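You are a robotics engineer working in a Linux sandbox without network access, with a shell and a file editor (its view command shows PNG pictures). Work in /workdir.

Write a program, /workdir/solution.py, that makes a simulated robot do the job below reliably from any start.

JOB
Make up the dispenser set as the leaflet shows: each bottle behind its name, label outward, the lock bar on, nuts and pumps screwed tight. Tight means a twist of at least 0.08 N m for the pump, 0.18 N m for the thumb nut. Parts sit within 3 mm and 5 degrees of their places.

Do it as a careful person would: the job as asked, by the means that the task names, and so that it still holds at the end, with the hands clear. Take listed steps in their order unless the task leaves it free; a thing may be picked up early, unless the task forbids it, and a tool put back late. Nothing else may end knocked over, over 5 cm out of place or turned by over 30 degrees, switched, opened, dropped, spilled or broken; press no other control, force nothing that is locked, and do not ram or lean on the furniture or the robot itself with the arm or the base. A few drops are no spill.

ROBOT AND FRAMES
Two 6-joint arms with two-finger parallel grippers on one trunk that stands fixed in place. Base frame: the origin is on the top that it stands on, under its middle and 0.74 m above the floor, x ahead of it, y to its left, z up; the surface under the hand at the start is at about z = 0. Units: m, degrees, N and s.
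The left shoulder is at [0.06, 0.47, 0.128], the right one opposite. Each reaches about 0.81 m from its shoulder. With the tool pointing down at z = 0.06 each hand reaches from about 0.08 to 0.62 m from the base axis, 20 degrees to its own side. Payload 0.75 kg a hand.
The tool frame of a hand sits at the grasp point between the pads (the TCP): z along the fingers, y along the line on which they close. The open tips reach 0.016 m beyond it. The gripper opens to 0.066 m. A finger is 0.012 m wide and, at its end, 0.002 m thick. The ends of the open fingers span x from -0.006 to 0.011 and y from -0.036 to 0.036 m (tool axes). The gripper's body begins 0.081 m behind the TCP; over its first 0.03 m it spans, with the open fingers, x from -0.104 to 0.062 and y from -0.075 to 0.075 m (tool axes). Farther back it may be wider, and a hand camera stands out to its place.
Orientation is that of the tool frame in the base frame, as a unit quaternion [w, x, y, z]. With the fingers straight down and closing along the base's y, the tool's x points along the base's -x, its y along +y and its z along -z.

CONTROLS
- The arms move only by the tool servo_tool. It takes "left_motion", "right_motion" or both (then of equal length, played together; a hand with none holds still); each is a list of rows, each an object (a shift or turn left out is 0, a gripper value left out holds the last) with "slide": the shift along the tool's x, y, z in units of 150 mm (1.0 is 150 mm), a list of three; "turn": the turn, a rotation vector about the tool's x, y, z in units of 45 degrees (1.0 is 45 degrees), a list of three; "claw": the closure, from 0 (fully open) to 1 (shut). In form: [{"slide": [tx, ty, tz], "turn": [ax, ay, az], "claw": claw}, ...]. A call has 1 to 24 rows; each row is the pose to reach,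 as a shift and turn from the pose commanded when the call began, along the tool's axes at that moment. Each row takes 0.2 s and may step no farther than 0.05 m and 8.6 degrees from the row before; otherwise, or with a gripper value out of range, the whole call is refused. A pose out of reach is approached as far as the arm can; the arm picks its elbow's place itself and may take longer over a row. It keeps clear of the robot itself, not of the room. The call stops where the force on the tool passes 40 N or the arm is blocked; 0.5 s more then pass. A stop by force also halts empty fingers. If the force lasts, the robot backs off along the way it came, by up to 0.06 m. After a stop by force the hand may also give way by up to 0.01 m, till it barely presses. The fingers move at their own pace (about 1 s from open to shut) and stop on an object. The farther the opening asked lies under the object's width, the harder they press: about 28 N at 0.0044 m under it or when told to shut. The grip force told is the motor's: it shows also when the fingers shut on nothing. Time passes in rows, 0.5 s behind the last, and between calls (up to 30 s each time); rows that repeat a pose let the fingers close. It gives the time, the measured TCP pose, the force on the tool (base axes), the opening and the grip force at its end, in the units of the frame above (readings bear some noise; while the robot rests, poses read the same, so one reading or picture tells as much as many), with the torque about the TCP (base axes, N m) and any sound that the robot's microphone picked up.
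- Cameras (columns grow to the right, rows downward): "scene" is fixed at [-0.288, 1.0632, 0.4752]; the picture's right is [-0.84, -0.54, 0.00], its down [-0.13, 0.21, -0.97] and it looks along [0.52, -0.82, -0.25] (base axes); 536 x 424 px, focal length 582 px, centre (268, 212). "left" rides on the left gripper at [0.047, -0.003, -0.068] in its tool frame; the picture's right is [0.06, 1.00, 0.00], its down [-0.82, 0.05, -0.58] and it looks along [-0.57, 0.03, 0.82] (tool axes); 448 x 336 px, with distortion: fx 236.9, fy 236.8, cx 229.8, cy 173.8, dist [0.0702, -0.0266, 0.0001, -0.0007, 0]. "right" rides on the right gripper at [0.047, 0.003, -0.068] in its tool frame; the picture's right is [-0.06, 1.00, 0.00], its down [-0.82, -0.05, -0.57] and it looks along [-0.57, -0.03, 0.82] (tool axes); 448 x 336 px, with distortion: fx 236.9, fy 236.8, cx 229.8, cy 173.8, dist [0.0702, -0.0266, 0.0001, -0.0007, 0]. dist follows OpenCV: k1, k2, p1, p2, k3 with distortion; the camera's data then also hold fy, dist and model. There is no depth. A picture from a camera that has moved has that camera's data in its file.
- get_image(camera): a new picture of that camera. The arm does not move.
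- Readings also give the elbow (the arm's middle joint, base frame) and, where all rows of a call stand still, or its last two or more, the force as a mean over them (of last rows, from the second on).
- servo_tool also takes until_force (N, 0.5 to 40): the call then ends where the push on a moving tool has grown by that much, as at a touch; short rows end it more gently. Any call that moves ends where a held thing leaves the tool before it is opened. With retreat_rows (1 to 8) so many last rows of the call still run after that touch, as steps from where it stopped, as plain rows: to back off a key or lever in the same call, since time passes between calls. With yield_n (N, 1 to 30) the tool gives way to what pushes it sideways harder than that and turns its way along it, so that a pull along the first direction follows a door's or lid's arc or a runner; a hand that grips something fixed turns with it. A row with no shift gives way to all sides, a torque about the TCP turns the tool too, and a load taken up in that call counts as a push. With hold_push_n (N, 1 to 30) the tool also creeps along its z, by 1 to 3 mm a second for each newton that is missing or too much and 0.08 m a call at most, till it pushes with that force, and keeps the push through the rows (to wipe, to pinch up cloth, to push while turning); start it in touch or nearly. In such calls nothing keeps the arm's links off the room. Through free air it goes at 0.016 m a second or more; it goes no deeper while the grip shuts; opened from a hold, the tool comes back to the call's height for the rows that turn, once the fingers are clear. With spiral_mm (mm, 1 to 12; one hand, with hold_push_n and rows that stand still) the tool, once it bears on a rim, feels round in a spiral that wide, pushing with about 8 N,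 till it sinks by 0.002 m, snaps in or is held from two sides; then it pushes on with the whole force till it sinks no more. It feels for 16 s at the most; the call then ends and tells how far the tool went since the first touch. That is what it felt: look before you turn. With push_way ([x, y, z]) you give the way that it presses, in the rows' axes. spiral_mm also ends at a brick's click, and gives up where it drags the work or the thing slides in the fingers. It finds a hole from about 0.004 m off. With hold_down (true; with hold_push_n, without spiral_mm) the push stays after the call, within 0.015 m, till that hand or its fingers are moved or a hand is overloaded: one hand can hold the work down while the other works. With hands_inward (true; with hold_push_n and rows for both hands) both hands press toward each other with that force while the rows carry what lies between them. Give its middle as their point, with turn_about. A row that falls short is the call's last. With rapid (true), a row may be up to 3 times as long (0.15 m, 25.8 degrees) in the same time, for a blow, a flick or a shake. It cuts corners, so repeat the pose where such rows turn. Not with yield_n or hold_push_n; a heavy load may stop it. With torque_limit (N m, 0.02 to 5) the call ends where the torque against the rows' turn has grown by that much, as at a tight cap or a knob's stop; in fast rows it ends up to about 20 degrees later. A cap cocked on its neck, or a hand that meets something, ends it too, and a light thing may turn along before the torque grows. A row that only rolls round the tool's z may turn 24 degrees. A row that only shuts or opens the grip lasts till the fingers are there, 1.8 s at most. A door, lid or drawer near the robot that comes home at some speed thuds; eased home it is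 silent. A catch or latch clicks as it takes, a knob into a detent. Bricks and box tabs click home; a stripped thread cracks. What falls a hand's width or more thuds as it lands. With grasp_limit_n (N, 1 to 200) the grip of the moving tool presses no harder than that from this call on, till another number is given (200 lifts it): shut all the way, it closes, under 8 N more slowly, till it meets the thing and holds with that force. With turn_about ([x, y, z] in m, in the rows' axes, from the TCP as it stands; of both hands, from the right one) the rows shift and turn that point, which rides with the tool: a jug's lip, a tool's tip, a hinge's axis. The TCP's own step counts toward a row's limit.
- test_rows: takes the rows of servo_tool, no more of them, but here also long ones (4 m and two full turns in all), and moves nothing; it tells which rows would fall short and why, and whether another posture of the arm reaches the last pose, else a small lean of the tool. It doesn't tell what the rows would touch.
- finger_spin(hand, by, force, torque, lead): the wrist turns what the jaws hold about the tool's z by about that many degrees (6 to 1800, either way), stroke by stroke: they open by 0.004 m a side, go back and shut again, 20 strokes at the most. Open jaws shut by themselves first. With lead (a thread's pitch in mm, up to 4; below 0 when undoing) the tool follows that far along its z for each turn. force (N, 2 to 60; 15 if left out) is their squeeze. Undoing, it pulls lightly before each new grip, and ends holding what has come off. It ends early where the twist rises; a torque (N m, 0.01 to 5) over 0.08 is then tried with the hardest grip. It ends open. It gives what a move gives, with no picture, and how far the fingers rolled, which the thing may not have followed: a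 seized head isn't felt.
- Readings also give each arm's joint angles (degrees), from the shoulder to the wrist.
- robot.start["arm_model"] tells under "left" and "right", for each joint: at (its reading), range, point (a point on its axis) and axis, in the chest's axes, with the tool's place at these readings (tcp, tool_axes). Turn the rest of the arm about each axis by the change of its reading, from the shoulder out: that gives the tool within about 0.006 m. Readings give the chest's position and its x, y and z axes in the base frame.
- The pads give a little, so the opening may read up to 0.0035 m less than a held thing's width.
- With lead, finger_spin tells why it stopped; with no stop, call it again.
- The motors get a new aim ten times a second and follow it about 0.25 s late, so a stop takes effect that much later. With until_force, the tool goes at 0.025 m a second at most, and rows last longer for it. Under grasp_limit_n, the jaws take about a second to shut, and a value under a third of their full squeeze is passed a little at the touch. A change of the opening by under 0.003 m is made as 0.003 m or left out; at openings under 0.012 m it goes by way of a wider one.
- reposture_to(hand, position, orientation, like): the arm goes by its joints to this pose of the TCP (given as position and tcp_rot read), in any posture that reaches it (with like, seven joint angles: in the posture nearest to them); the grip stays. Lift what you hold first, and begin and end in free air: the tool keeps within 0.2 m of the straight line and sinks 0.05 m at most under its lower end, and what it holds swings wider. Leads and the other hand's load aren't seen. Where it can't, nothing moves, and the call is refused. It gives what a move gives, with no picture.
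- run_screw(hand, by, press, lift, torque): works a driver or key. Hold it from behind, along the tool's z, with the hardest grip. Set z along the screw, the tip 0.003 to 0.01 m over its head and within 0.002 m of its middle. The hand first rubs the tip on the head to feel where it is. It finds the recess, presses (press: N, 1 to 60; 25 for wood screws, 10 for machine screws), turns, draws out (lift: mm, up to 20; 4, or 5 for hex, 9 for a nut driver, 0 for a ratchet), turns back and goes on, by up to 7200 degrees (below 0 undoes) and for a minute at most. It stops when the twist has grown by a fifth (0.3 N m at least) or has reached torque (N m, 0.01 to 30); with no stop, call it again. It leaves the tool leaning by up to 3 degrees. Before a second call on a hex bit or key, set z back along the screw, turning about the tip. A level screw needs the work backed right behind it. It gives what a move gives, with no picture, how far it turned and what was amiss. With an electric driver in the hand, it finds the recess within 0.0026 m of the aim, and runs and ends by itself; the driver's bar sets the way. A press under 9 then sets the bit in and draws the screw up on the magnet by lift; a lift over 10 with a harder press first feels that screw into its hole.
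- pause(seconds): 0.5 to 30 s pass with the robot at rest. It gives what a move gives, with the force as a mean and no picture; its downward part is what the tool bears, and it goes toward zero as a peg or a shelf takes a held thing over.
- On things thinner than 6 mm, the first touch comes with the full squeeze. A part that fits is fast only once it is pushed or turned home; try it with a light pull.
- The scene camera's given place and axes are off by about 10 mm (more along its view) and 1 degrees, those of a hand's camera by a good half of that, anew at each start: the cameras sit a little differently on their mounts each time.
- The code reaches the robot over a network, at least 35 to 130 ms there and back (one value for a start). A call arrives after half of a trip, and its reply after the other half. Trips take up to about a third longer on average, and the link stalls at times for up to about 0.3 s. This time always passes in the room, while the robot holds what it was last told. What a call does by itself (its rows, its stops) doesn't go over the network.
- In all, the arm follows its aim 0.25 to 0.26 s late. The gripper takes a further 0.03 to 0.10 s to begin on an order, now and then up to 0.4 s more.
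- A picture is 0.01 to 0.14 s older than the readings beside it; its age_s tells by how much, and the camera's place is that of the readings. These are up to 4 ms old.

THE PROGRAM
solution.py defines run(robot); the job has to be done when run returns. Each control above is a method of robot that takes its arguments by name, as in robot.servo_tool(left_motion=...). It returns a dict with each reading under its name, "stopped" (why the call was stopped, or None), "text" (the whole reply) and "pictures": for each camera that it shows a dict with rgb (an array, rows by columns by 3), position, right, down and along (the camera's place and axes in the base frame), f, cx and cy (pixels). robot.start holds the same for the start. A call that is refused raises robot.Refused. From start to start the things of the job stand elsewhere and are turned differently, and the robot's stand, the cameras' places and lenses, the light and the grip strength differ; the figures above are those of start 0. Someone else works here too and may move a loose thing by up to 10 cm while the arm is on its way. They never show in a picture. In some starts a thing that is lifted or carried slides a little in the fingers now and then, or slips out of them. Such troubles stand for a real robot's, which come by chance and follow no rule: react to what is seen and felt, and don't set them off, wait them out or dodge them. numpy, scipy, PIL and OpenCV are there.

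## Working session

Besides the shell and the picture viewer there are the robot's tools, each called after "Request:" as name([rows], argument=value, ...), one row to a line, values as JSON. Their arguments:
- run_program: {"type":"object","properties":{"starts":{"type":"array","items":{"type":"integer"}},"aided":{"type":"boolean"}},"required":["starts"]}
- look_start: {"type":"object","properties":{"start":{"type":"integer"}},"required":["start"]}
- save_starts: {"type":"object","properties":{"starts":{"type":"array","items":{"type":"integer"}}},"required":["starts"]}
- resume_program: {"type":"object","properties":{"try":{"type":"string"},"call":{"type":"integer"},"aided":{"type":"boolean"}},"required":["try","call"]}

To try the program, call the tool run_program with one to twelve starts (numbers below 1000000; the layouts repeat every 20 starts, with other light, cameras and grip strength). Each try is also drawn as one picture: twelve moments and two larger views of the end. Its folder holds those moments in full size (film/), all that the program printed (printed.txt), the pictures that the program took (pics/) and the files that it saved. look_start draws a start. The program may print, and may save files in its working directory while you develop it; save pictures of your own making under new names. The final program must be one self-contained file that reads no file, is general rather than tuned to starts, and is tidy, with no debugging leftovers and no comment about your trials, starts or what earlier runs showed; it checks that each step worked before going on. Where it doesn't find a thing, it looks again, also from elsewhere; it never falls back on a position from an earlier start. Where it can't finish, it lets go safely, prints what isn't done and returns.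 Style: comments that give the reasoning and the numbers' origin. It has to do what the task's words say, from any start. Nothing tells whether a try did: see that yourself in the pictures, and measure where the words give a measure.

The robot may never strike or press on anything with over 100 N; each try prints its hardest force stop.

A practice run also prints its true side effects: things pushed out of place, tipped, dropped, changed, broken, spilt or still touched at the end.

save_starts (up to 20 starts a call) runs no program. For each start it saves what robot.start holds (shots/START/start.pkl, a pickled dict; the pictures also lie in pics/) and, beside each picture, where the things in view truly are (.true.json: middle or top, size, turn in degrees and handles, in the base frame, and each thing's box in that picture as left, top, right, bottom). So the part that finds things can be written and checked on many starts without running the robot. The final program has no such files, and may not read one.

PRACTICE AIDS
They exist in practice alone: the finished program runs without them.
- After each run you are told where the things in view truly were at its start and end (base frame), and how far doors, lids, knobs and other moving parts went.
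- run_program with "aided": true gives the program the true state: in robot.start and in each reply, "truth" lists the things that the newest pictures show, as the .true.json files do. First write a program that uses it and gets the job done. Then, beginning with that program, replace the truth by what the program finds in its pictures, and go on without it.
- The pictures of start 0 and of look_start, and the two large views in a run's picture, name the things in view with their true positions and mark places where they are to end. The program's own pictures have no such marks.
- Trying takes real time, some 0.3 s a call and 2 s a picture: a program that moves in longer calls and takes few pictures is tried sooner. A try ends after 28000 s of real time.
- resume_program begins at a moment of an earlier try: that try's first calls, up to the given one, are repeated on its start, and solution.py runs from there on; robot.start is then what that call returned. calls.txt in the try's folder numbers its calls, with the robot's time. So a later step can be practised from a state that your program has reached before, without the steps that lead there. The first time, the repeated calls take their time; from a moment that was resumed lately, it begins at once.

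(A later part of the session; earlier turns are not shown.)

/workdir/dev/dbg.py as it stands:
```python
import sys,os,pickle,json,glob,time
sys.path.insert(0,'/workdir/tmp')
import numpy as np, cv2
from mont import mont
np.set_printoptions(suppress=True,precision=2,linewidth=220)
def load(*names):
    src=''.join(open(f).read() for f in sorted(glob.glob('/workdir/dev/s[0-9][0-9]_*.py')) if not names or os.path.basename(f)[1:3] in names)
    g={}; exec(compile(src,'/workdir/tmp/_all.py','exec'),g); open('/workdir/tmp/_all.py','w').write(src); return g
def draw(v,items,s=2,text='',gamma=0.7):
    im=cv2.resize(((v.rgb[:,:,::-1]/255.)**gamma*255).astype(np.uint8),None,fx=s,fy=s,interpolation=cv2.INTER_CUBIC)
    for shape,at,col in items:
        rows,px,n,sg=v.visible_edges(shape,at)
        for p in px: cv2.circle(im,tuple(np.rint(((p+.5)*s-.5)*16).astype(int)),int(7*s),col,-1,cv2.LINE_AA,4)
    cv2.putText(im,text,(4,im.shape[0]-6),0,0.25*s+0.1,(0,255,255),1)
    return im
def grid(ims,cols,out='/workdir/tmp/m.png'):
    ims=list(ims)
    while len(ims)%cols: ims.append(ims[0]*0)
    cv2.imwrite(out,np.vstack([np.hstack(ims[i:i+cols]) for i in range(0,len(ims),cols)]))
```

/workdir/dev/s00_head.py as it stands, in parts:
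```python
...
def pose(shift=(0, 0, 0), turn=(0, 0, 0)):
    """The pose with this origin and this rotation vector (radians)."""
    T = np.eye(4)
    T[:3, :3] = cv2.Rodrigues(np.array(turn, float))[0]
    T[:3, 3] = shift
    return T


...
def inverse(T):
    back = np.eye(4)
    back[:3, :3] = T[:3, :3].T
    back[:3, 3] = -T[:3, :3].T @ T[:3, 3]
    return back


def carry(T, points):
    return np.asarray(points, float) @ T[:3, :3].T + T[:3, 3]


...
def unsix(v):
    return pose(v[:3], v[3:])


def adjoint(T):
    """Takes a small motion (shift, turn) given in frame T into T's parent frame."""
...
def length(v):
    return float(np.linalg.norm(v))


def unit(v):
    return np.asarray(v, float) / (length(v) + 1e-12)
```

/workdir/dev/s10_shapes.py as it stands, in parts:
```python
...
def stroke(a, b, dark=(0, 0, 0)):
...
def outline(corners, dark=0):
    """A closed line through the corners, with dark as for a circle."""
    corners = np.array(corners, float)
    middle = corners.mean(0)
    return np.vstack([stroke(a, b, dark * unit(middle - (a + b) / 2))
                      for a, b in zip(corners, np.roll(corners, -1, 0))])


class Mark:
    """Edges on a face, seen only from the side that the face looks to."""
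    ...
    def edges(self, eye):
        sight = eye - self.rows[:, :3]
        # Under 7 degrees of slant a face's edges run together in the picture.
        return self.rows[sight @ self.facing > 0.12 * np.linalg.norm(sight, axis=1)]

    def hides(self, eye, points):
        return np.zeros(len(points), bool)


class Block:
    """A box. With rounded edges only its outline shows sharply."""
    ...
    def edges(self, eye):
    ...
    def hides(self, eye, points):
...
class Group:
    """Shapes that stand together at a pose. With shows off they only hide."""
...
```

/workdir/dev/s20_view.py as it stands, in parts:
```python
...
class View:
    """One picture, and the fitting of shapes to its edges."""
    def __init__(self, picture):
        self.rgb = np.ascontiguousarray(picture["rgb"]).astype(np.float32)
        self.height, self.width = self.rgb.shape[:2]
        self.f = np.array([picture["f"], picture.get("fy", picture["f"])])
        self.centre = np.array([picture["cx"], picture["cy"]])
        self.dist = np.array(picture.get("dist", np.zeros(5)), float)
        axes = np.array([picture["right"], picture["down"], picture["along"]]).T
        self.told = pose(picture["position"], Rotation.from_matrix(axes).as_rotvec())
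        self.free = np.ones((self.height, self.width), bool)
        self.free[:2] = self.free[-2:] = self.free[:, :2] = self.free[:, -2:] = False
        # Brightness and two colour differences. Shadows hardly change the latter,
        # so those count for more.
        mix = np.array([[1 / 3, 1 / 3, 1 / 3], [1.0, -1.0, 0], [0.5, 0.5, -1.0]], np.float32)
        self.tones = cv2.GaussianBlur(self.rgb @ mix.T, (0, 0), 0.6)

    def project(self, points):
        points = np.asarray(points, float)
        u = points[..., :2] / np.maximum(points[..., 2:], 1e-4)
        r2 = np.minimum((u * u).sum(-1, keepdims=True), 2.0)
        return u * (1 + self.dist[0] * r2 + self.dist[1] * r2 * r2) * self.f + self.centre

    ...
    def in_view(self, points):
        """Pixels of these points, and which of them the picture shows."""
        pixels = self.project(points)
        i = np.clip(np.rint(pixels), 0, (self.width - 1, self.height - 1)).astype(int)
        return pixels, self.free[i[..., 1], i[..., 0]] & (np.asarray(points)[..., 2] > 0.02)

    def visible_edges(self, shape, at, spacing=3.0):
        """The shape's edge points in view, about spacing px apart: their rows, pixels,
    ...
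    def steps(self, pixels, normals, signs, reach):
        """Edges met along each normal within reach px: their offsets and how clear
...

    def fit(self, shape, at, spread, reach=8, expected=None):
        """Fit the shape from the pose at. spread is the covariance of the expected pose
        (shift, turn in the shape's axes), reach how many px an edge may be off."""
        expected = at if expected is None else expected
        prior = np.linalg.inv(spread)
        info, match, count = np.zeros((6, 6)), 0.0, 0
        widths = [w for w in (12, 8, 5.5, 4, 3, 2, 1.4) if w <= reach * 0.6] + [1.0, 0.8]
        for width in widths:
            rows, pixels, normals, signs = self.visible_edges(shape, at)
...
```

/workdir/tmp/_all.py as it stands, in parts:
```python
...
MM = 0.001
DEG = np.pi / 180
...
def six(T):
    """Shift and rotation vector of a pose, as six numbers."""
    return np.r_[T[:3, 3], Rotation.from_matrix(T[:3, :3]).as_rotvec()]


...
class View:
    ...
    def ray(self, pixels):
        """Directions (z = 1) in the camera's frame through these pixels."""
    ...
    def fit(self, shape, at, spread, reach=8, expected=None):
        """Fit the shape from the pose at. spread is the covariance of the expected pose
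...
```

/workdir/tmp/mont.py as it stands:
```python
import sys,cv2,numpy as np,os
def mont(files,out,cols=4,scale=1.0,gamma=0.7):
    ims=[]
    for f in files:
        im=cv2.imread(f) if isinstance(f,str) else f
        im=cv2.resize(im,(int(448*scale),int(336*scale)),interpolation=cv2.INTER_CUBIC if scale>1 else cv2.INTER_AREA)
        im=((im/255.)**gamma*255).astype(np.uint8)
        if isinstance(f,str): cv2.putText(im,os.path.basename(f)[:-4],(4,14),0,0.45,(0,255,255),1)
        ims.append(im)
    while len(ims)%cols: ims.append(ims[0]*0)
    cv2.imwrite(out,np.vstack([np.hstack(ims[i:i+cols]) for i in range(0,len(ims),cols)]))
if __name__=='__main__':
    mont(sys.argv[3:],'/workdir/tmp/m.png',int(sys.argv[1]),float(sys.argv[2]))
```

View /workdir/tmp/m.png

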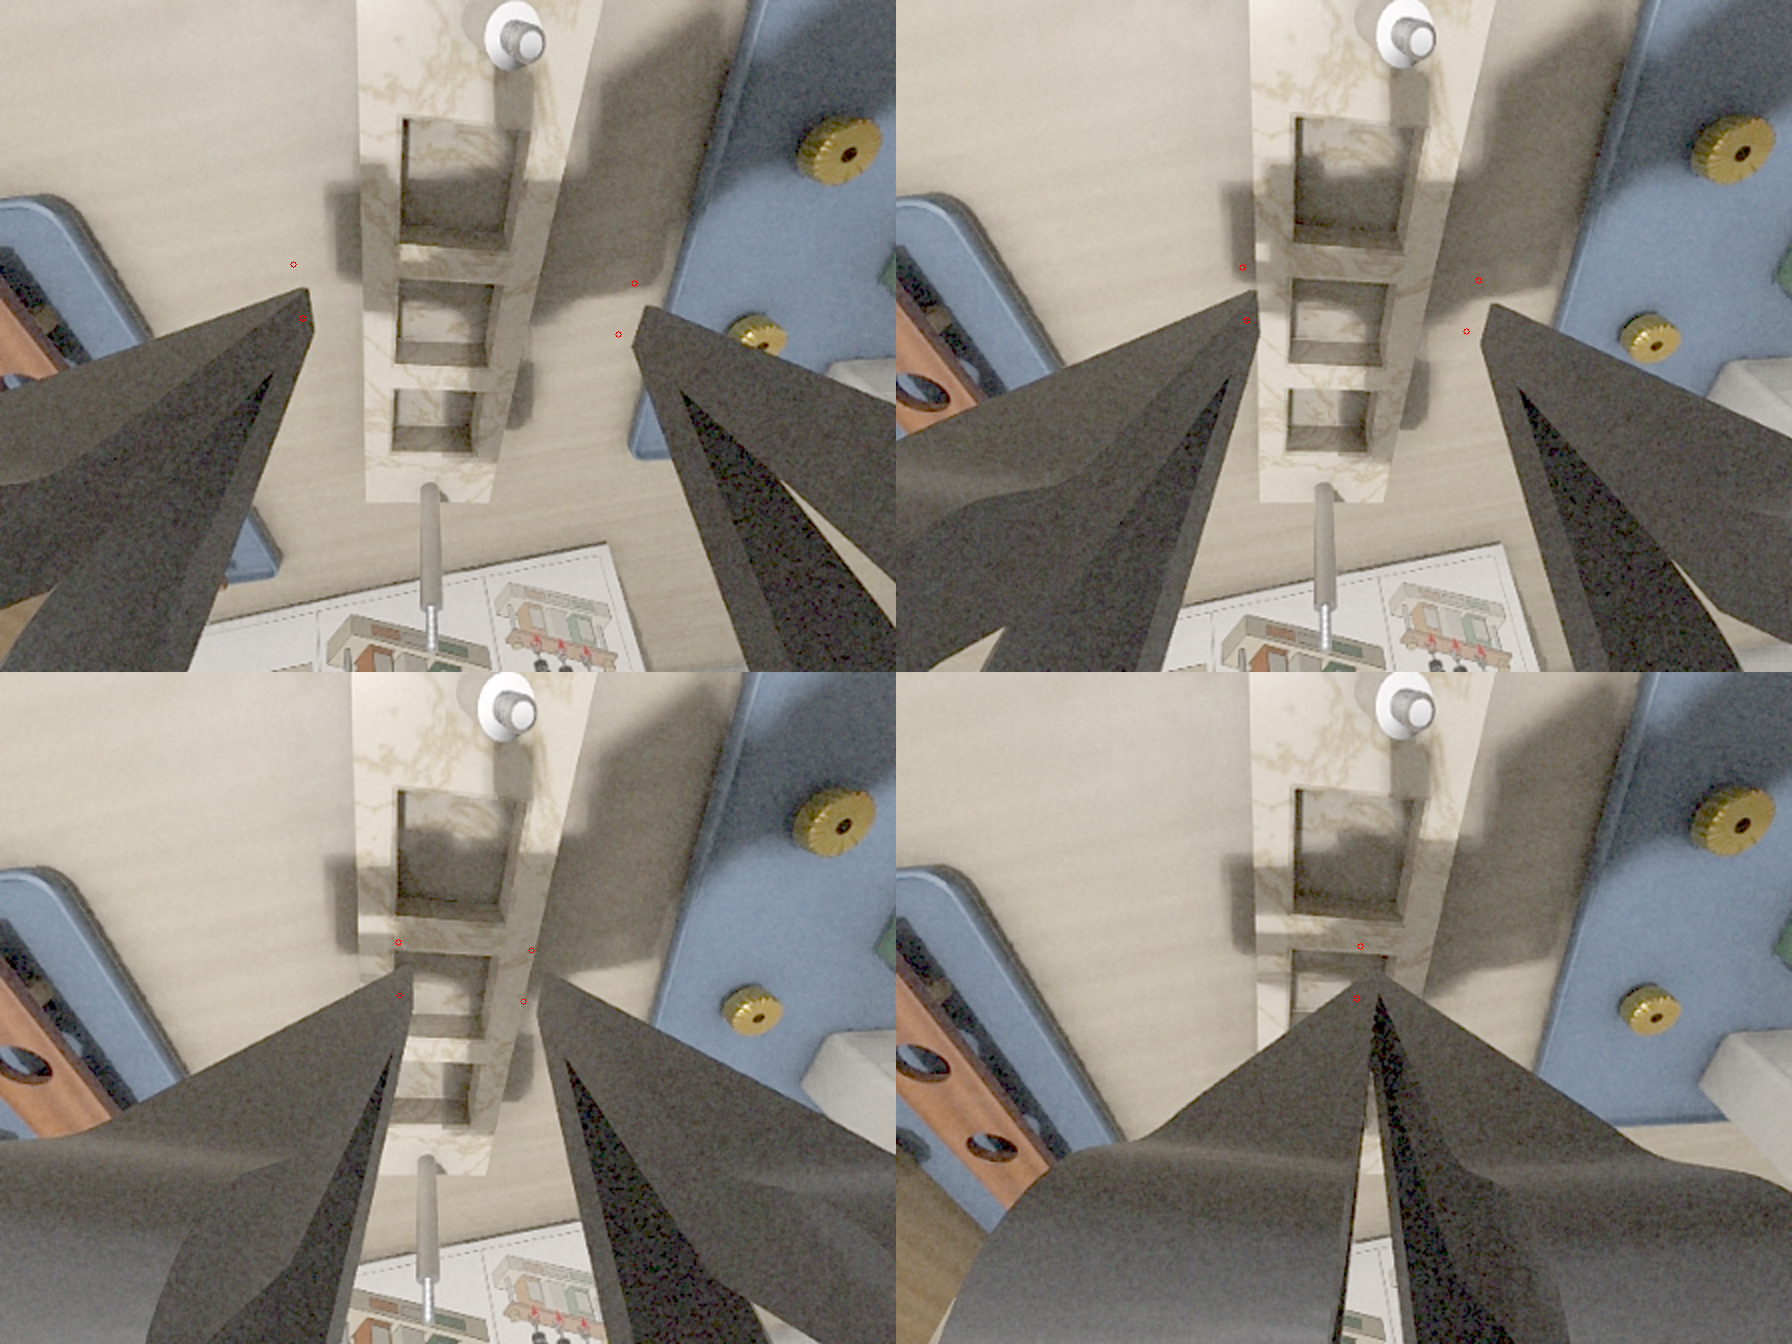

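```bash
cd /workdir; cat > tmp/f2.py <<'E'
import sys; sys.path.insert(0,'dev')
from dbg import *
from scipy.optimize import least_squares
globals().update(load())
def tool(r,h):
    q=r[h+'_tcp_rot']; return pose(r[h+'_position'],Rotation.from_quat([*q[1:],q[0]]).as_rotvec())
L=pickle.load(open('runs/006_start9/log.pkl','rb'))
for h in('left','right'):
    Ms=np.array([six(inverse(tool(e['r'],h))@View(e['pic']).told) for e in L if 'pic' in e and e['h']==h]); print(h,Ms.mean(0)*[1e3,1e3,1e3,57.3,57.3,57.3],Ms.std(0)*[1e3,1e3,1e3,57.3,57.3,57.3])
    if h=='left': M0=unsix(Ms.mean(0))
v=View(L[90]['pic'])
obs=[(-1,33,(306,289),(314,327),[(0,395),(150,343)],[(188,672),(205,622)]),(1,33,(645,305),(633,345),[(896,405)],[(755,672)]),
(-1,13,(411,293),(413,336),[(100,457)],[(338,672)]),(1,13,(543,301),(539,346),[(896,480)],[(628,672)]),
(-1,23,(1255-896,291),(1259-896,333),[(0,435)],[(1156-896,672)]),(1,23,(1492-896,304),(1481-896,345),[(896,440)],[(1590-896,672)])]
def res(x):
    w,y0,xc,yc,xd,yd=x[:6]; Mi=inverse(M0@unsix(x[6:]*[1e-3,1e-3,1e-3,DEG,DEG,DEG])); r=[]
    for sg,o,A,B,C,D in obs:
        f=lambda a,b,c: carry(Mi,np.array([a,sg*(o+b),c])*MM)
        px=lambda p:(np.array(p)-.5)/2
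        r+=list(v.project(f(w,y0,16))-px(A))+list(v.project(f(-w,y0,16))-px(B))
        for p in C: r.append(237*unit(np.cross(f(w,y0+1.5,16),f(xc,yc,-24)))@v.ray(px(p)))
        for p in D: r.append(237*unit(np.cross(f(-w,y0,16),f(xd,yd,-24)))@v.ray(px(p)))
    return np.r_[r,x[6:9]/5,x[9:]/.5]
s=least_squares(res,np.r_[5,0,8,18,-6,0,np.zeros(6)]); print(s.x,np.abs(s.fun).max())
E
python3 tmp/f2.py
```

```text
left [ 47.37  -3.22 -68.04 -28.02 -26.52  83.61] [0.2  0.33 0.24 0.06 0.09 0.07]
right [ 47.31   3.07 -67.81 -26.84 -28.59  90.22] [0.17 0.38 0.15 0.08 0.13 0.06]
[  4.97   0.62  12.52  20.69 -19.72   5.37  -5.48  -3.44  -1.67   0.01   1.35   0.19] 3.3103868263339677
```

```bash
cd /workdir; cat > dev/bundle.py <<'E'
from dbg import *
from scipy.spatial import cKDTree
def bundle(G,make,geo,free,items,iters=4,width=1.0,sig=3.0,verbose=True):
    """items: dicts with v, at, spread, expected, arg ; make(geo,arg)->shape ; geo in mm"""
    carry,inverse,six,unsix=G['carry'],G['inverse'],G['six'],G['unsix']
    geo=dict(geo); g0=dict(geo)
    for it in range(iters):
        H=np.eye(len(free))/sig**2; b=np.array([(g0[k]-geo[k])/sig**2 for k in free]); ms=[]
        for e in items:
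            v=e['v']; shape=make(geo,e.get('arg'))
            f=v.fit(shape,e['at'],e['spread'],reach=3,expected=e.get('expected')); at=e['at']=f.at; e['fit']=f; ms.append(f.match)
            rows,px,nr,sg=v.visible_edges(shape,at)
            if len(rows)<10: continue
            off,clear=v.steps(px,nr,sg,4); P=rows[:,:3]; seen=carry(at,P)
            pull=nr*v.f/seen[:,2:]; pull=np.c_[pull,-(pull*seen[:,:2]).sum(1)/seen[:,2]]@at[:3,:3]
            Jp=np.c_[pull,np.cross(P,pull)]; Jg=[]
            eye=inverse(at)[:3,3]; tn=rows[:,3:6]/np.linalg.norm(rows[:,3:6],axis=1)[:,None]
            key=lambda r: np.c_[r[:,:3],0.001*r[:,3:6]/np.linalg.norm(r[:,3:6],axis=1)[:,None]]
            for k in free:
                r2=make({**geo,k:geo[k]+0.1},e.get('arg')).edges(eye); d,i=cKDTree(key(r2)).query(key(rows))
                dv=r2[i,:3]-P; t2=r2[i,3:6]/np.linalg.norm(r2[i,3:6],axis=1)[:,None]; tm=(tn+t2); tm/=np.linalg.norm(tm,axis=1)[:,None]
                dv-=tm*(dv*tm).sum(1)[:,None]
                Jg.append((dv*pull).sum(1)/0.1*(d<0.001))
            Jg=np.array(Jg).T
            near=clear*np.exp(-.5*(off/width)**2); tot=near.sum(1); aim=(near*off).sum(1)/(tot+1e-9); w=tot/(tot+.25)/(1.5*width)**2
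            pr=np.linalg.inv(e['spread']); ast=six(inverse(e['expected'])@at) if e.get('expected') is not None else np.zeros(6)
            A=Jp.T@(w[:,None]*Jp)+pr; B=Jp.T@(w[:,None]*Jg); bp=Jp.T@(w*aim)-pr@ast
            H+=Jg.T@(w[:,None]*Jg)-B.T@np.linalg.solve(A,B); b+=Jg.T@(w*aim)-B.T@np.linalg.solve(A,bp)
        d=np.linalg.solve(H,b)*1.3
        for k,x in zip(free,d): geo[k]+=x
        if verbose and (it==iters-1 or it%3==0): print('match %.3f'%np.mean(ms),{k:round(float(geo[k]),2) for k in free})
    if verbose: print('sd',dict(zip(free,np.sqrt(np.diag(np.linalg.inv(H))).round(2).tolist())))
    return geo
def tool(G,r,h):
    q=r[h+'_tcp_rot']; return G['pose'](r[h+'_position'],G['Rotation'].from_quat([*q[1:],q[0]]).as_rotvec())
E
cat > tmp/f3.py <<'E'
import sys; sys.path.insert(0,'dev')
from bundle import *
G=load(); globals().update(G)
M0={'left':unsix(np.array([47.3,-3.1,-67.9,-28.02,-26.52,83.61])*[MM,MM,MM,DEG,DEG,DEG]),'right':unsix(np.array([47.3,3.1,-67.9,-26.84,-28.59,90.22])*[MM,MM,MM,DEG,DEG,DEG])}
def make(g,o):
    rows=[]
    for s in(-1,1):
        P=lambda x,y,z: np.array([x+g['x0'],s*(o*500+y),z+g['z0']])*MM
        A,A2,B=P(g['w'],g['y0'],16),P(g['w'],g['y1'],16),P(-g['w'],g['y0'],16); C=P(g['xc'],g['yc'],-24); D=P(g['xd'],g['yd'],-24)
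        rows+=[stroke(A,B,(0,s,0)),stroke(A2,A2+.8*(C-A2),(-1,0,0)),stroke(B,B+.9*(D-B),(0,s,0))]
    return Group([Mark(np.vstack(rows),(0,0,-1))])
geo=dict(w=4.97,y0=.6,y1=2.1,xc=12.5,yc=20.7,xd=-19.7,yd=5.4,x0=0,z0=0)
items=[]
def add(pic,h,o,name):
    v=View(pic); ex=inverse(M0[h]); A=adjoint(M0[h]); sp=A@np.diag(np.array([4*MM]*3+[.6*DEG]*3)**2)@A.T
    f=v.fit(make(geo,o),ex,sp,reach=24); f=v.fit(make(geo,o),f.at,sp,reach=10,expected=ex)
    items.append(dict(v=v,at=f.at,spread=sp,expected=ex,arg=o,h=h,name=name))
for s in range(20):
    st=pickle.load(open(f'shots/{s}/start.pkl','rb'))
    for h in M0: add(st['pictures'][h],h,st[h+'_opening'],f'{s}{h[0]}')
L=pickle.load(open('runs/006_start9/log.pkl','rb'))
for i in (13,90,93,96,99,102,109,111): add(L[i]['pic'],'left',L[i]['r']['left_opening'],f'L{i}')
geo=bundle(G,make,geo,['w','y0','y1','xc','yc','xd','yd','x0','z0'],items,iters=10)
for e in items: print(e['name'],'%.2f'%e['fit'].match,(inverse(e['at'])[:3,3]-M0[e['h']][:3,3])*1000,np.degrees(six(inverse(M0[e['h']])@inverse(e['at']))[3:]))
grid([draw(e['v'],[(make(geo,e['arg']),e['at'],(0,0,255))],1,e['name']) for e in items[0:40:5]+items[-6:-2]],4)
E
python3 tmp/f3.py
```

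```text
match 0.718 {'w': 4.92, 'y0': 0.74, 'y1': 2.9, 'xc': 13.43, 'yc': 19.08, 'xd': -19.23, 'yd': 4.57, 'x0': -0.04, 'z0': 2.25}
match 0.827 {'w': 4.71, 'y0': 0.34, 'y1': 3.64, 'xc': 12.94, 'yc': 20.61, 'xd': -19.02, 'yd': 4.26, 'x0': 0.4, 'z0': 0.58}
match 0.830 {'w': 4.57, 'y0': 0.02, 'y1': 3.88, 'xc': 12.85, 'yc': 20.75, 'xd': -18.81, 'yd': 3.92, 'x0': 0.81, 'z0': -0.3}
match 0.830 {'w': 4.57, 'y0': 0.03, 'y1': 3.84, 'xc': 12.86, 'yc': 20.69, 'xd': -18.78, 'yd': 3.9, 'x0': 0.81, 'z0': -0.28}
sd {'w': 0.13, 'y0': 0.12, 'y1': 0.72, 'xc': 0.27, 'yc': 0.82, 'xd': 0.38, 'yd': 0.16, 'x0': 0.61, 'z0': 0.65}
0l 0.81 [0.44 1.68 5.7 ] [-0.23  1.38 -1.51]
0r 0.49 [-1.94 -4.23 -1.94] [-0.01  0.2  -0.3 ]
1l 0.80 [ 2.98 -1.23 -4.13] [-0.13 -0.63  0.62]
1r 0.82 [-1.41  0.99  2.37] [-0.06 -0.83  0.63]
2l 0.36 [-1.18  5.26  4.06] [0.32 0.3  0.52]
2r 0.33 [ 2.5  -4.37 -1.97] [0.01 0.29 0.66]
3l 0.95 [  1.48  -2.07 -11.79] [ 0.17  0.29 -0.46]
3r 0.96 [-5.11 -2.45  5.37] [-0.02  0.07  0.05]
4l 0.54 [-6.22 -0.39  9.58] [-0.31  0.22  0.13]
4r 0.94 [-1.61 -1.2   1.47] [-0.07 -0.28  0.35]
5l 0.99 [ 1.21 -0.32 -0.38] [ 0.25 -0.01 -0.15]
5r 0.92 [6.12 4.61 0.91] [ 0.12 -0.04 -0.32]
6l 0.97 [ 4.53 -5.   -7.44] [-0.11 -0.02 -0.6 ]
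6r 0.80 [-3.29 -0.81  0.28] [-0.24  0.26 -1.38]
7l 0.90 [-1.02  3.9  -6.62] [0.02 0.19 0.06]
7r 0.96 [-3.97  0.59  1.4 ] [-0.07 -0.14  0.6 ]
8l 0.86 [-0.97 -1.94  1.31] [-0.04  0.86 -0.88]
8r 0.97 [-3.26 -3.   -1.32] [ 0.11 -0.33 -0.22]
9l 0.97 [ 4.17 -3.47  1.02] [0.06 0.2  0.24]
9r 0.94 [ 3.75  3.4  -6.79] [-0.43 -0.31 -0.62]
10l 0.31 [1.89 2.43 2.5 ] [-0.5   0.24 -0.24]
10r 0.97 [-1.56  0.98  1.01] [0.33 0.02 0.09]
11l 0.28 [-1.3   1.19 -0.87] [0.28 0.37 0.06]
11r 0.95 [-4.34 -3.55  6.33] [ 0.3  -0.41  0.13]
12l 0.30 [-0.18 -3.65  5.13] [-0.03 -0.05 -0.27]
12r 0.91 [-2.93  4.1  -3.17] [-0.07  0.16  0.35]
13l 0.92 [ 2.15 -5.36 -1.16] [-0.17 -0.28 -0.39]
13r 0.98 [-1.81 -1.26  1.48] [ 0.23 -0.41 -0.56]
14l 0.90 [-1.33  0.61 -3.38] [-0.15  0.22 -0.19]
14r 0.97 [-5.7   8.    6.35] [ 0.09  0.46 -0.28]
15l 0.87 [-3.41  1.16  2.77] [-0.5   0.69 -0.46]
15r 0.93 [ 2.57 -0.91 -6.35] [ 0.3  -0.1  -0.86]
16l 0.69 [-7.01 -1.03  2.02] [0.43 0.61 0.39]
16r 0.94 [-6.06 -0.05  0.2 ] [-0.63  0.2  -0.31]
17l 0.84 [-3.93  0.8   2.58] [-0.38  1.16 -0.88]
17r 0.86 [ 0.04  3.8  -4.86] [ 0.06 -0.1   0.34]
18l 0.97 [ 2.42 -1.12 -4.81] [-0.11  0.25  0.06]
18r 0.98 [ 6.05 -5.16 -7.63] [-0.19 -0.33  0.4 ]
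19l 0.88 [-3.38 -0.78 -2.  ] [-0.32  0.13 -0.41]
19r 0.97 [-3.38 -1.    2.16] [0.19 0.07 0.14]
L13 0.96 [ 4.16 -3.29  1.1 ] [0.07 0.11 0.26]
L90 0.98 [ 4.12 -3.31  1.04] [0.11 0.12 0.25]
L93 0.99 [ 4.15 -3.17  1.1 ] [0.16 0.03 0.3 ]
L96 0.98 [ 4.2  -3.18  1.24] [0.21 0.02 0.38]
L99 0.93 [ 4.13 -3.17  1.57] [0.26 0.04 0.48]
L102 0.63 [ 5.24 -2.67  1.46] [ 0.38 -0.79  0.96]
L109 0.79 [ 3.99 -3.15  0.97] [0.17 0.05 0.23]
L111 0.89 [ 4.07 -3.06  1.21] [ 0.08 -0.01  0.24]
```

View /workdir/tmp/m.png

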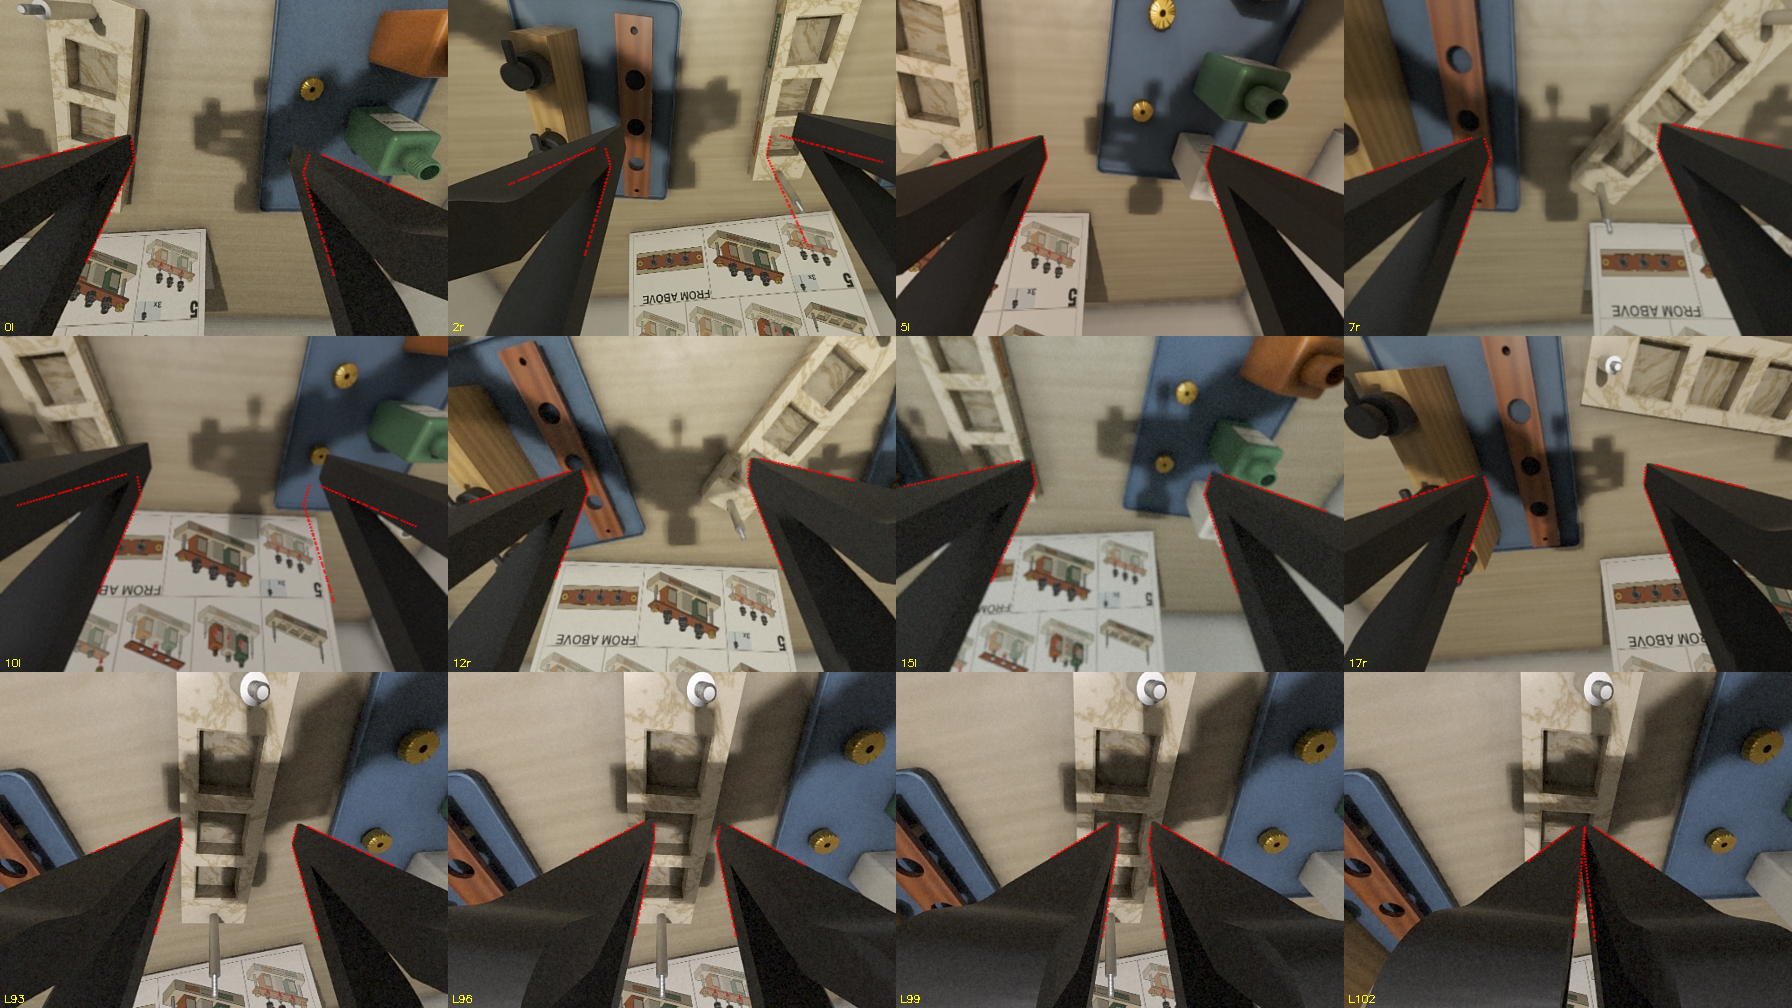

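```bash
cd /workdir; python3 - <<'E'
s=open('dev/s20_view.py').read()
s=s.replace('''        self.tones = cv2.GaussianBlur(self.rgb @ mix.T, (0, 0), 0.6)
''','''        self.tones = cv2.GaussianBlur(self.rgb @ mix.T, (0, 0), 0.6)
        self.maps = {}
''')
s+='''
    def edge_maps(self, slack):
        """How clear an edge lies within slack px of each pixel: maps 0 to 15 for the
        directions in which it gets brighter, 16 to 23 for either sense."""
        if slack not in self.maps:
            soft = cv2.GaussianBlur(self.tones, (0, 0), 1.0)
            gx, gy = (cv2.Sobel(soft, cv2.CV_32F, *d) / (4 * (soft[..., :1] + 25))
                      for d in ((1, 0), (0, 1)))
            whole = (gx * gx + gy * gy).sum(2) + 1e-9
            clear = whole / (whole + 0.05 ** 2) * self.free
            disc = cv2.getStructuringElement(cv2.MORPH_ELLIPSE, (2 * slack + 1,) * 2)
            maps = np.zeros((24, self.height, self.width), np.float32)
            for k in range(8):
                slope = gx * np.float32(np.cos(k * np.pi / 8)) + gy * np.float32(np.sin(k * np.pi / 8))
                answer = clear * ((slope * slope).sum(2) / whole) ** 6
                for i, part in ((k, slope[..., 0] > 0), (k + 8, slope[..., 0] <= 0)):
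                    maps[i] = cv2.GaussianBlur(cv2.dilate(answer * part, disc), (0, 0), slack / 2)
                maps[16 + k] = np.maximum(maps[k], maps[k + 8])
            # Clutter answers in all directions alike, and so gains nothing.
            self.maps[slack] = (maps - 0.8 * maps[16:].mean(0) - 0.05) * self.free
        return self.maps[slack]

    def search(self, shape, starts, shifts, slack=4, best=6):
        """Try the shape at each pose of starts, moved by each of shifts (camera axes).
        Returns the best few poses that differ from each other."""
        maps, found = self.edge_maps(slack), []
        shifts = np.asarray(shifts, np.float32)
        for at in starts:
            eye = inverse(at)[:3, 3]
            rows = shape.edges(eye)
            rows = rows[::len(rows) // 200 + 1]
            rows = rows[~shape.hides(eye, rows[:, :3])]
            points = carry(at, rows[:, :3]).astype(np.float32) + shifts[:, None]
            pixels, shown = self.in_view(points)
            # An edge's normal in the picture is that of the plane through it and the eye.
            normal = np.cross(points, (rows[:, 3:6] @ at[:3, :3].T).astype(np.float32))
            darker = (normal * (rows[:, 6:] @ at[:3, :3].T)).sum(2)
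            k = np.rint(np.arctan2(normal[..., 1], normal[..., 0]) * 8 / np.pi).astype(int)
            k = np.where(rows[:, 6:].any(1), (k + 8 * (darker > 0)) % 16, 16 + k % 8)
            i = np.clip(np.rint(pixels), 0, (self.width - 1, self.height - 1)).astype(int)
            score = (maps[k, i[..., 1], i[..., 0]] * shown).sum(1) / len(rows)
            found += [(score[j], pose(shifts[j]) @ at) for j in np.argsort(-score)[:3 * best]]
        chosen = []
        for score, at in sorted(found, key=lambda item: -item[0]):
            apart = [six(inverse(other) @ at) for other in chosen]
            if all(length(d[:3]) > 0.03 * slack / 4 * at[2, 3] or length(d[3:]) > 12 * DEG for d in apart):
                chosen.append(at)
                if len(chosen) == best:
                    break
        return chosen
'''
open('dev/s20_view.py','w').write(s)
E
cat > dev/geo.py <<'E'
from bundle import *
G=load('00','10','20'); globals().update(G)
M0={'left':unsix(np.array([47.3,-3.1,-67.9,-28.02,-26.52,83.61])*[MM,MM,MM,DEG,DEG,DEG]),'right':unsix(np.array([47.3,3.1,-67.9,-26.84,-28.59,90.22])*[MM,MM,MM,DEG,DEG,DEG])}
def mkfing(g,o):
    rows=[]
    for s in(-1,1):
        P=lambda x,y,z: np.array([x+g['x0'],s*(o*500+y),z+g['z0']])*MM
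        A,A2,B=P(g['w'],g['y0'],16),P(g['w'],g['y1'],16),P(-g['w'],g['y0'],16); C=P(g['xc'],g['yc'],-24); D=P(g['xd'],g['yd'],-24)
        rows+=[stroke(A,B,(0,s,0)),stroke(A2,A2+.8*(C-A2),(-1,0,0)),stroke(B,B+.9*(D-B),(0,s,0))]
    return Group([Mark(np.vstack(rows),(0,0,-1))])
FG={'w': 4.57, 'y0': 0.03, 'y1': 3.84, 'xc': 12.86, 'yc': 20.69, 'xd': -18.78, 'yd': 3.9, 'x0': 0.81, 'z0': -0.28}
def cube(r,st): a=np.arange(-r,r+1e-9,st); return np.array(list(itertools.product(a,a,a)))
def fitmount(v,h,o,g=FG):
    ex=inverse(M0[h]); A=adjoint(M0[h]); sp=A@np.diag(np.array([4*MM]*3+[.5*DEG]*3)**2)@A.T; sh=mkfing(g,o)
    fs=[v.fit(sh,at,sp,reach=10,expected=ex) for at in v.search(sh,[ex],cube(16*MM,2*MM),best=4)]
    f=max(fs,key=lambda f:f.match); return f,sp,ex
def maskfing(v,at,o):
    for s in(-1,1):
        P=np.array([(6.2,-.8,17),(6.2,4,17),(-4.6,-.8,17),(-4.6,4,17),(14.5,-.8,-24),(14.5,22,-24),(-19,3,-24),(-19,22,-24),(17,-.8,-38),(17,50,-30),(-35,3,-60),(-35,50,-60)])
        P=np.c_[P[:,0],s*(o*500+P[:,1]),P[:,2]]*MM
        px=v.project(carry(at,P)); m=np.zeros(v.free.shape,np.uint8); cv2.fillConvexPoly(m,cv2.convexHull(px.astype(np.int32)),1)
        v.free&=cv2.dilate(m,np.ones((5,5),np.uint8))==0
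def mm(*a): return np.array(a,float)*MM
def mkstand(g,arg=None):
    H=g['H']; sh=[Block(mm(-g['L'],-g['W'],0),mm(g['L'],g['W'],H))]
    for k in(-1,0,1):
        x=k*g['pitch']; a=g['pk']
        sh.append(Mark(outline([mm(x+i*a,j*a,H-g['ch']) for i,j in((-1,-1),(1,-1),(1,1),(-1,1))],1)))
    sh[0].hides=lambda eye,p,b=Block(mm(-g['L'],-g['W'],0),mm(g['L'],g['W'],H-g['ch'])):b.hides(eye,p)
    for k in(-1,1):
        sh+=[Rod(*mm(k*g['px'],0,g['pr'],H,g['sh'])),Rod(*mm(k*g['px'],0,g['sr'],g['sh'],g['tip']),rims=('top',))]
    return Group(sh)
SG=dict(L=137,W=40,H=32,pitch=66,pk=24.7,ch=1.5,px=122,pr=6,sh=104,sr=3,tip=127)
E
cat > tmp/f4.py <<'E'
import sys; sys.path.insert(0,'dev')
from geo import *
items=[]
for s in range(20):
    st=pickle.load(open(f'shots/{s}/start.pkl','rb'))
    for h in M0:
        v=View(st['pictures'][h]); f,sp,ex=fitmount(v,h,st[h+'_opening']); items.append(dict(v=v,at=f.at,spread=sp,expected=ex,arg=st[h+'_opening'],h=h,name=f'{s}{h[0]}'))
L=pickle.load(open('runs/006_start9/log.pkl','rb'))
for i in (93,96,99):
    v=View(L[i]['pic']); o=L[i]['r']['left_opening']; f,sp,ex=fitmount(v,'left',o); items.append(dict(v=v,at=f.at,spread=sp,expected=ex,arg=o,h='left',name=f'L{i}'))
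g=bundle(G,mkfing,FG,list(FG),items,iters=7)
print([(e['name'],round(e['fit'].match,2)) for e in items])
D=np.array([np.r_[(inverse(e['at'])[:3,3]-M0[e['h']][:3,3])*1000,np.degrees(six(inverse(M0[e['h']])@inverse(e['at']))[3:])] for e in items]); print(D[:40].mean(0),D.std(0),np.abs(D).max(0))
E
time python3 tmp/f4.py
```

```text
match 0.929 {'w': 4.89, 'y0': -0.28, 'y1': 1.69, 'xc': 12.81, 'yc': 19.39, 'xd': -19.05, 'yd': 3.6, 'x0': 3.18, 'z0': 0.96}
match 0.477 {'w': 4.72, 'y0': -1.01, 'y1': 1.01, 'xc': 13.18, 'yc': 17.58, 'xd': -18.79, 'yd': 2.74, 'x0': 5.08, 'z0': 6.27}
match 0.489 {'w': 4.63, 'y0': -1.05, 'y1': 1.34, 'xc': 13.2, 'yc': 17.28, 'xd': -18.63, 'yd': 2.62, 'x0': 5.22, 'z0': 6.98}
sd {'w': 0.13, 'y0': 0.23, 'y1': 0.9, 'xc': 0.25, 'yc': 0.97, 'xd': 0.5, 'yd': 0.25, 'x0': 0.7, 'z0': 0.93}
[('0l', 0.5), ('0r', 0.42), ('1l', 0.95), ('1r', 0.48), ('2l', 0.38), ('2r', 0.43), ('3l', 0.49), ('3r', 0.38), ('4l', 0.41), ('4r', 0.45), ('5l', 0.42), ('5r', 0.44), ('6l', 0.49), ('6r', 0.42), ('7l', 0.43), ('7r', 0.41), ('8l', 0.98), ('8r', 0.44), ('9l', 0.43), ('9r', 0.41), ('10l', 0.38), ('10r', 0.46), ('11l', 0.41), ('11r', 0.37), ('12l', 0.4), ('12r', 0.43), ('13l', 0.44), ('13r', 0.4), ('14l', 0.41), ('14r', 0.36), ('15l', 0.42), ('15r', 0.93), ('16l', 0.39), ('16r', 0.38), ('17l', 0.43), ('17r', 0.42), ('18l', 0.42), ('18r', 0.98), ('19l', 0.47), ('19r', 0.39), ('L93', 0.98), ('L96', 0.51), ('L99', 0.48)]
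[-0.51 -0.05 -0.72 -0.02 -0.02 -0.01] [4.82 3.86 4.04 0.19 0.22 0.37] [10.61 11.95 12.2   0.41  0.58  0.85]
real	0m8.652s
user	0m7.956s
sys	0m0.862s
```

```bash
cd /workdir; python3 - <<'E'
s=open('dev/bundle.py').read()
s=s.replace("            H+=Jg.T","            e['back']=(A,B,bp)\n            H+=Jg.T").replace("            if len(rows)<10: continue","            e['back']=None\n            if len(rows)<10: continue")
s=s.replace("        d=np.linalg.solve(H,b)*1.3\n","        d=np.linalg.solve(H,b)*1.3\n        for e in items:\n            if e['back']: A,B,bp=e['back']; e['at']=e['at']@unsix(np.linalg.solve(A,bp-B@d))\n")
open('dev/bundle.py','w').write(s)
E
time python3 tmp/f4.py
```

```text
match 0.929 {'w': 4.89, 'y0': -0.28, 'y1': 1.69, 'xc': 12.81, 'yc': 19.39, 'xd': -19.05, 'yd': 3.6, 'x0': 3.18, 'z0': 0.96}
match 0.929 {'w': 4.85, 'y0': -0.2, 'y1': 2.12, 'xc': 12.82, 'yc': 19.66, 'xd': -19.13, 'yd': 3.7, 'x0': 2.63, 'z0': 0.64}
match 0.929 {'w': 4.85, 'y0': -0.2, 'y1': 2.11, 'xc': 12.82, 'yc': 19.65, 'xd': -19.12, 'yd': 3.7, 'x0': 2.64, 'z0': 0.65}
sd {'w': 0.12, 'y0': 0.25, 'y1': 0.75, 'xc': 0.26, 'yc': 0.85, 'xd': 0.41, 'yd': 0.25, 'x0': 0.71, 'z0': 0.92}
[('0l', 0.87), ('0r', 0.82), ('1l', 0.94), ('1r', 0.96), ('2l', 0.91), ('2r', 0.91), ('3l', 0.94), ('3r', 0.97), ('4l', 0.91), ('4r', 0.94), ('5l', 0.98), ('5r', 0.91), ('6l', 0.97), ('6r', 0.97), ('7l', 0.89), ('7r', 0.95), ('8l', 0.98), ('8r', 0.97), ('9l', 0.97), ('9r', 0.92), ('10l', 0.94), ('10r', 0.96), ('11l', 0.96), ('11r', 0.95), ('12l', 0.88), ('12r', 0.92), ('13l', 0.91), ('13r', 0.98), ('14l', 0.89), ('14r', 0.97), ('15l', 0.87), ('15r', 0.92), ('16l', 0.69), ('16r', 0.95), ('17l', 0.93), ('17r', 0.86), ('18l', 0.96), ('18r', 0.98), ('19l', 0.9), ('19r', 0.97), ('L93', 0.99), ('L96', 0.97),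 ('L99', 0.93)]
[-0.4  -0.17 -0.33 -0.02  0.04 -0.05] [4.52 3.91 5.04 0.24 0.21 0.37] [ 9.54 12.26 10.63  0.73  0.53  0.83]
real	0m8.583s
user	0m8.093s
sys	0m0.675s
```

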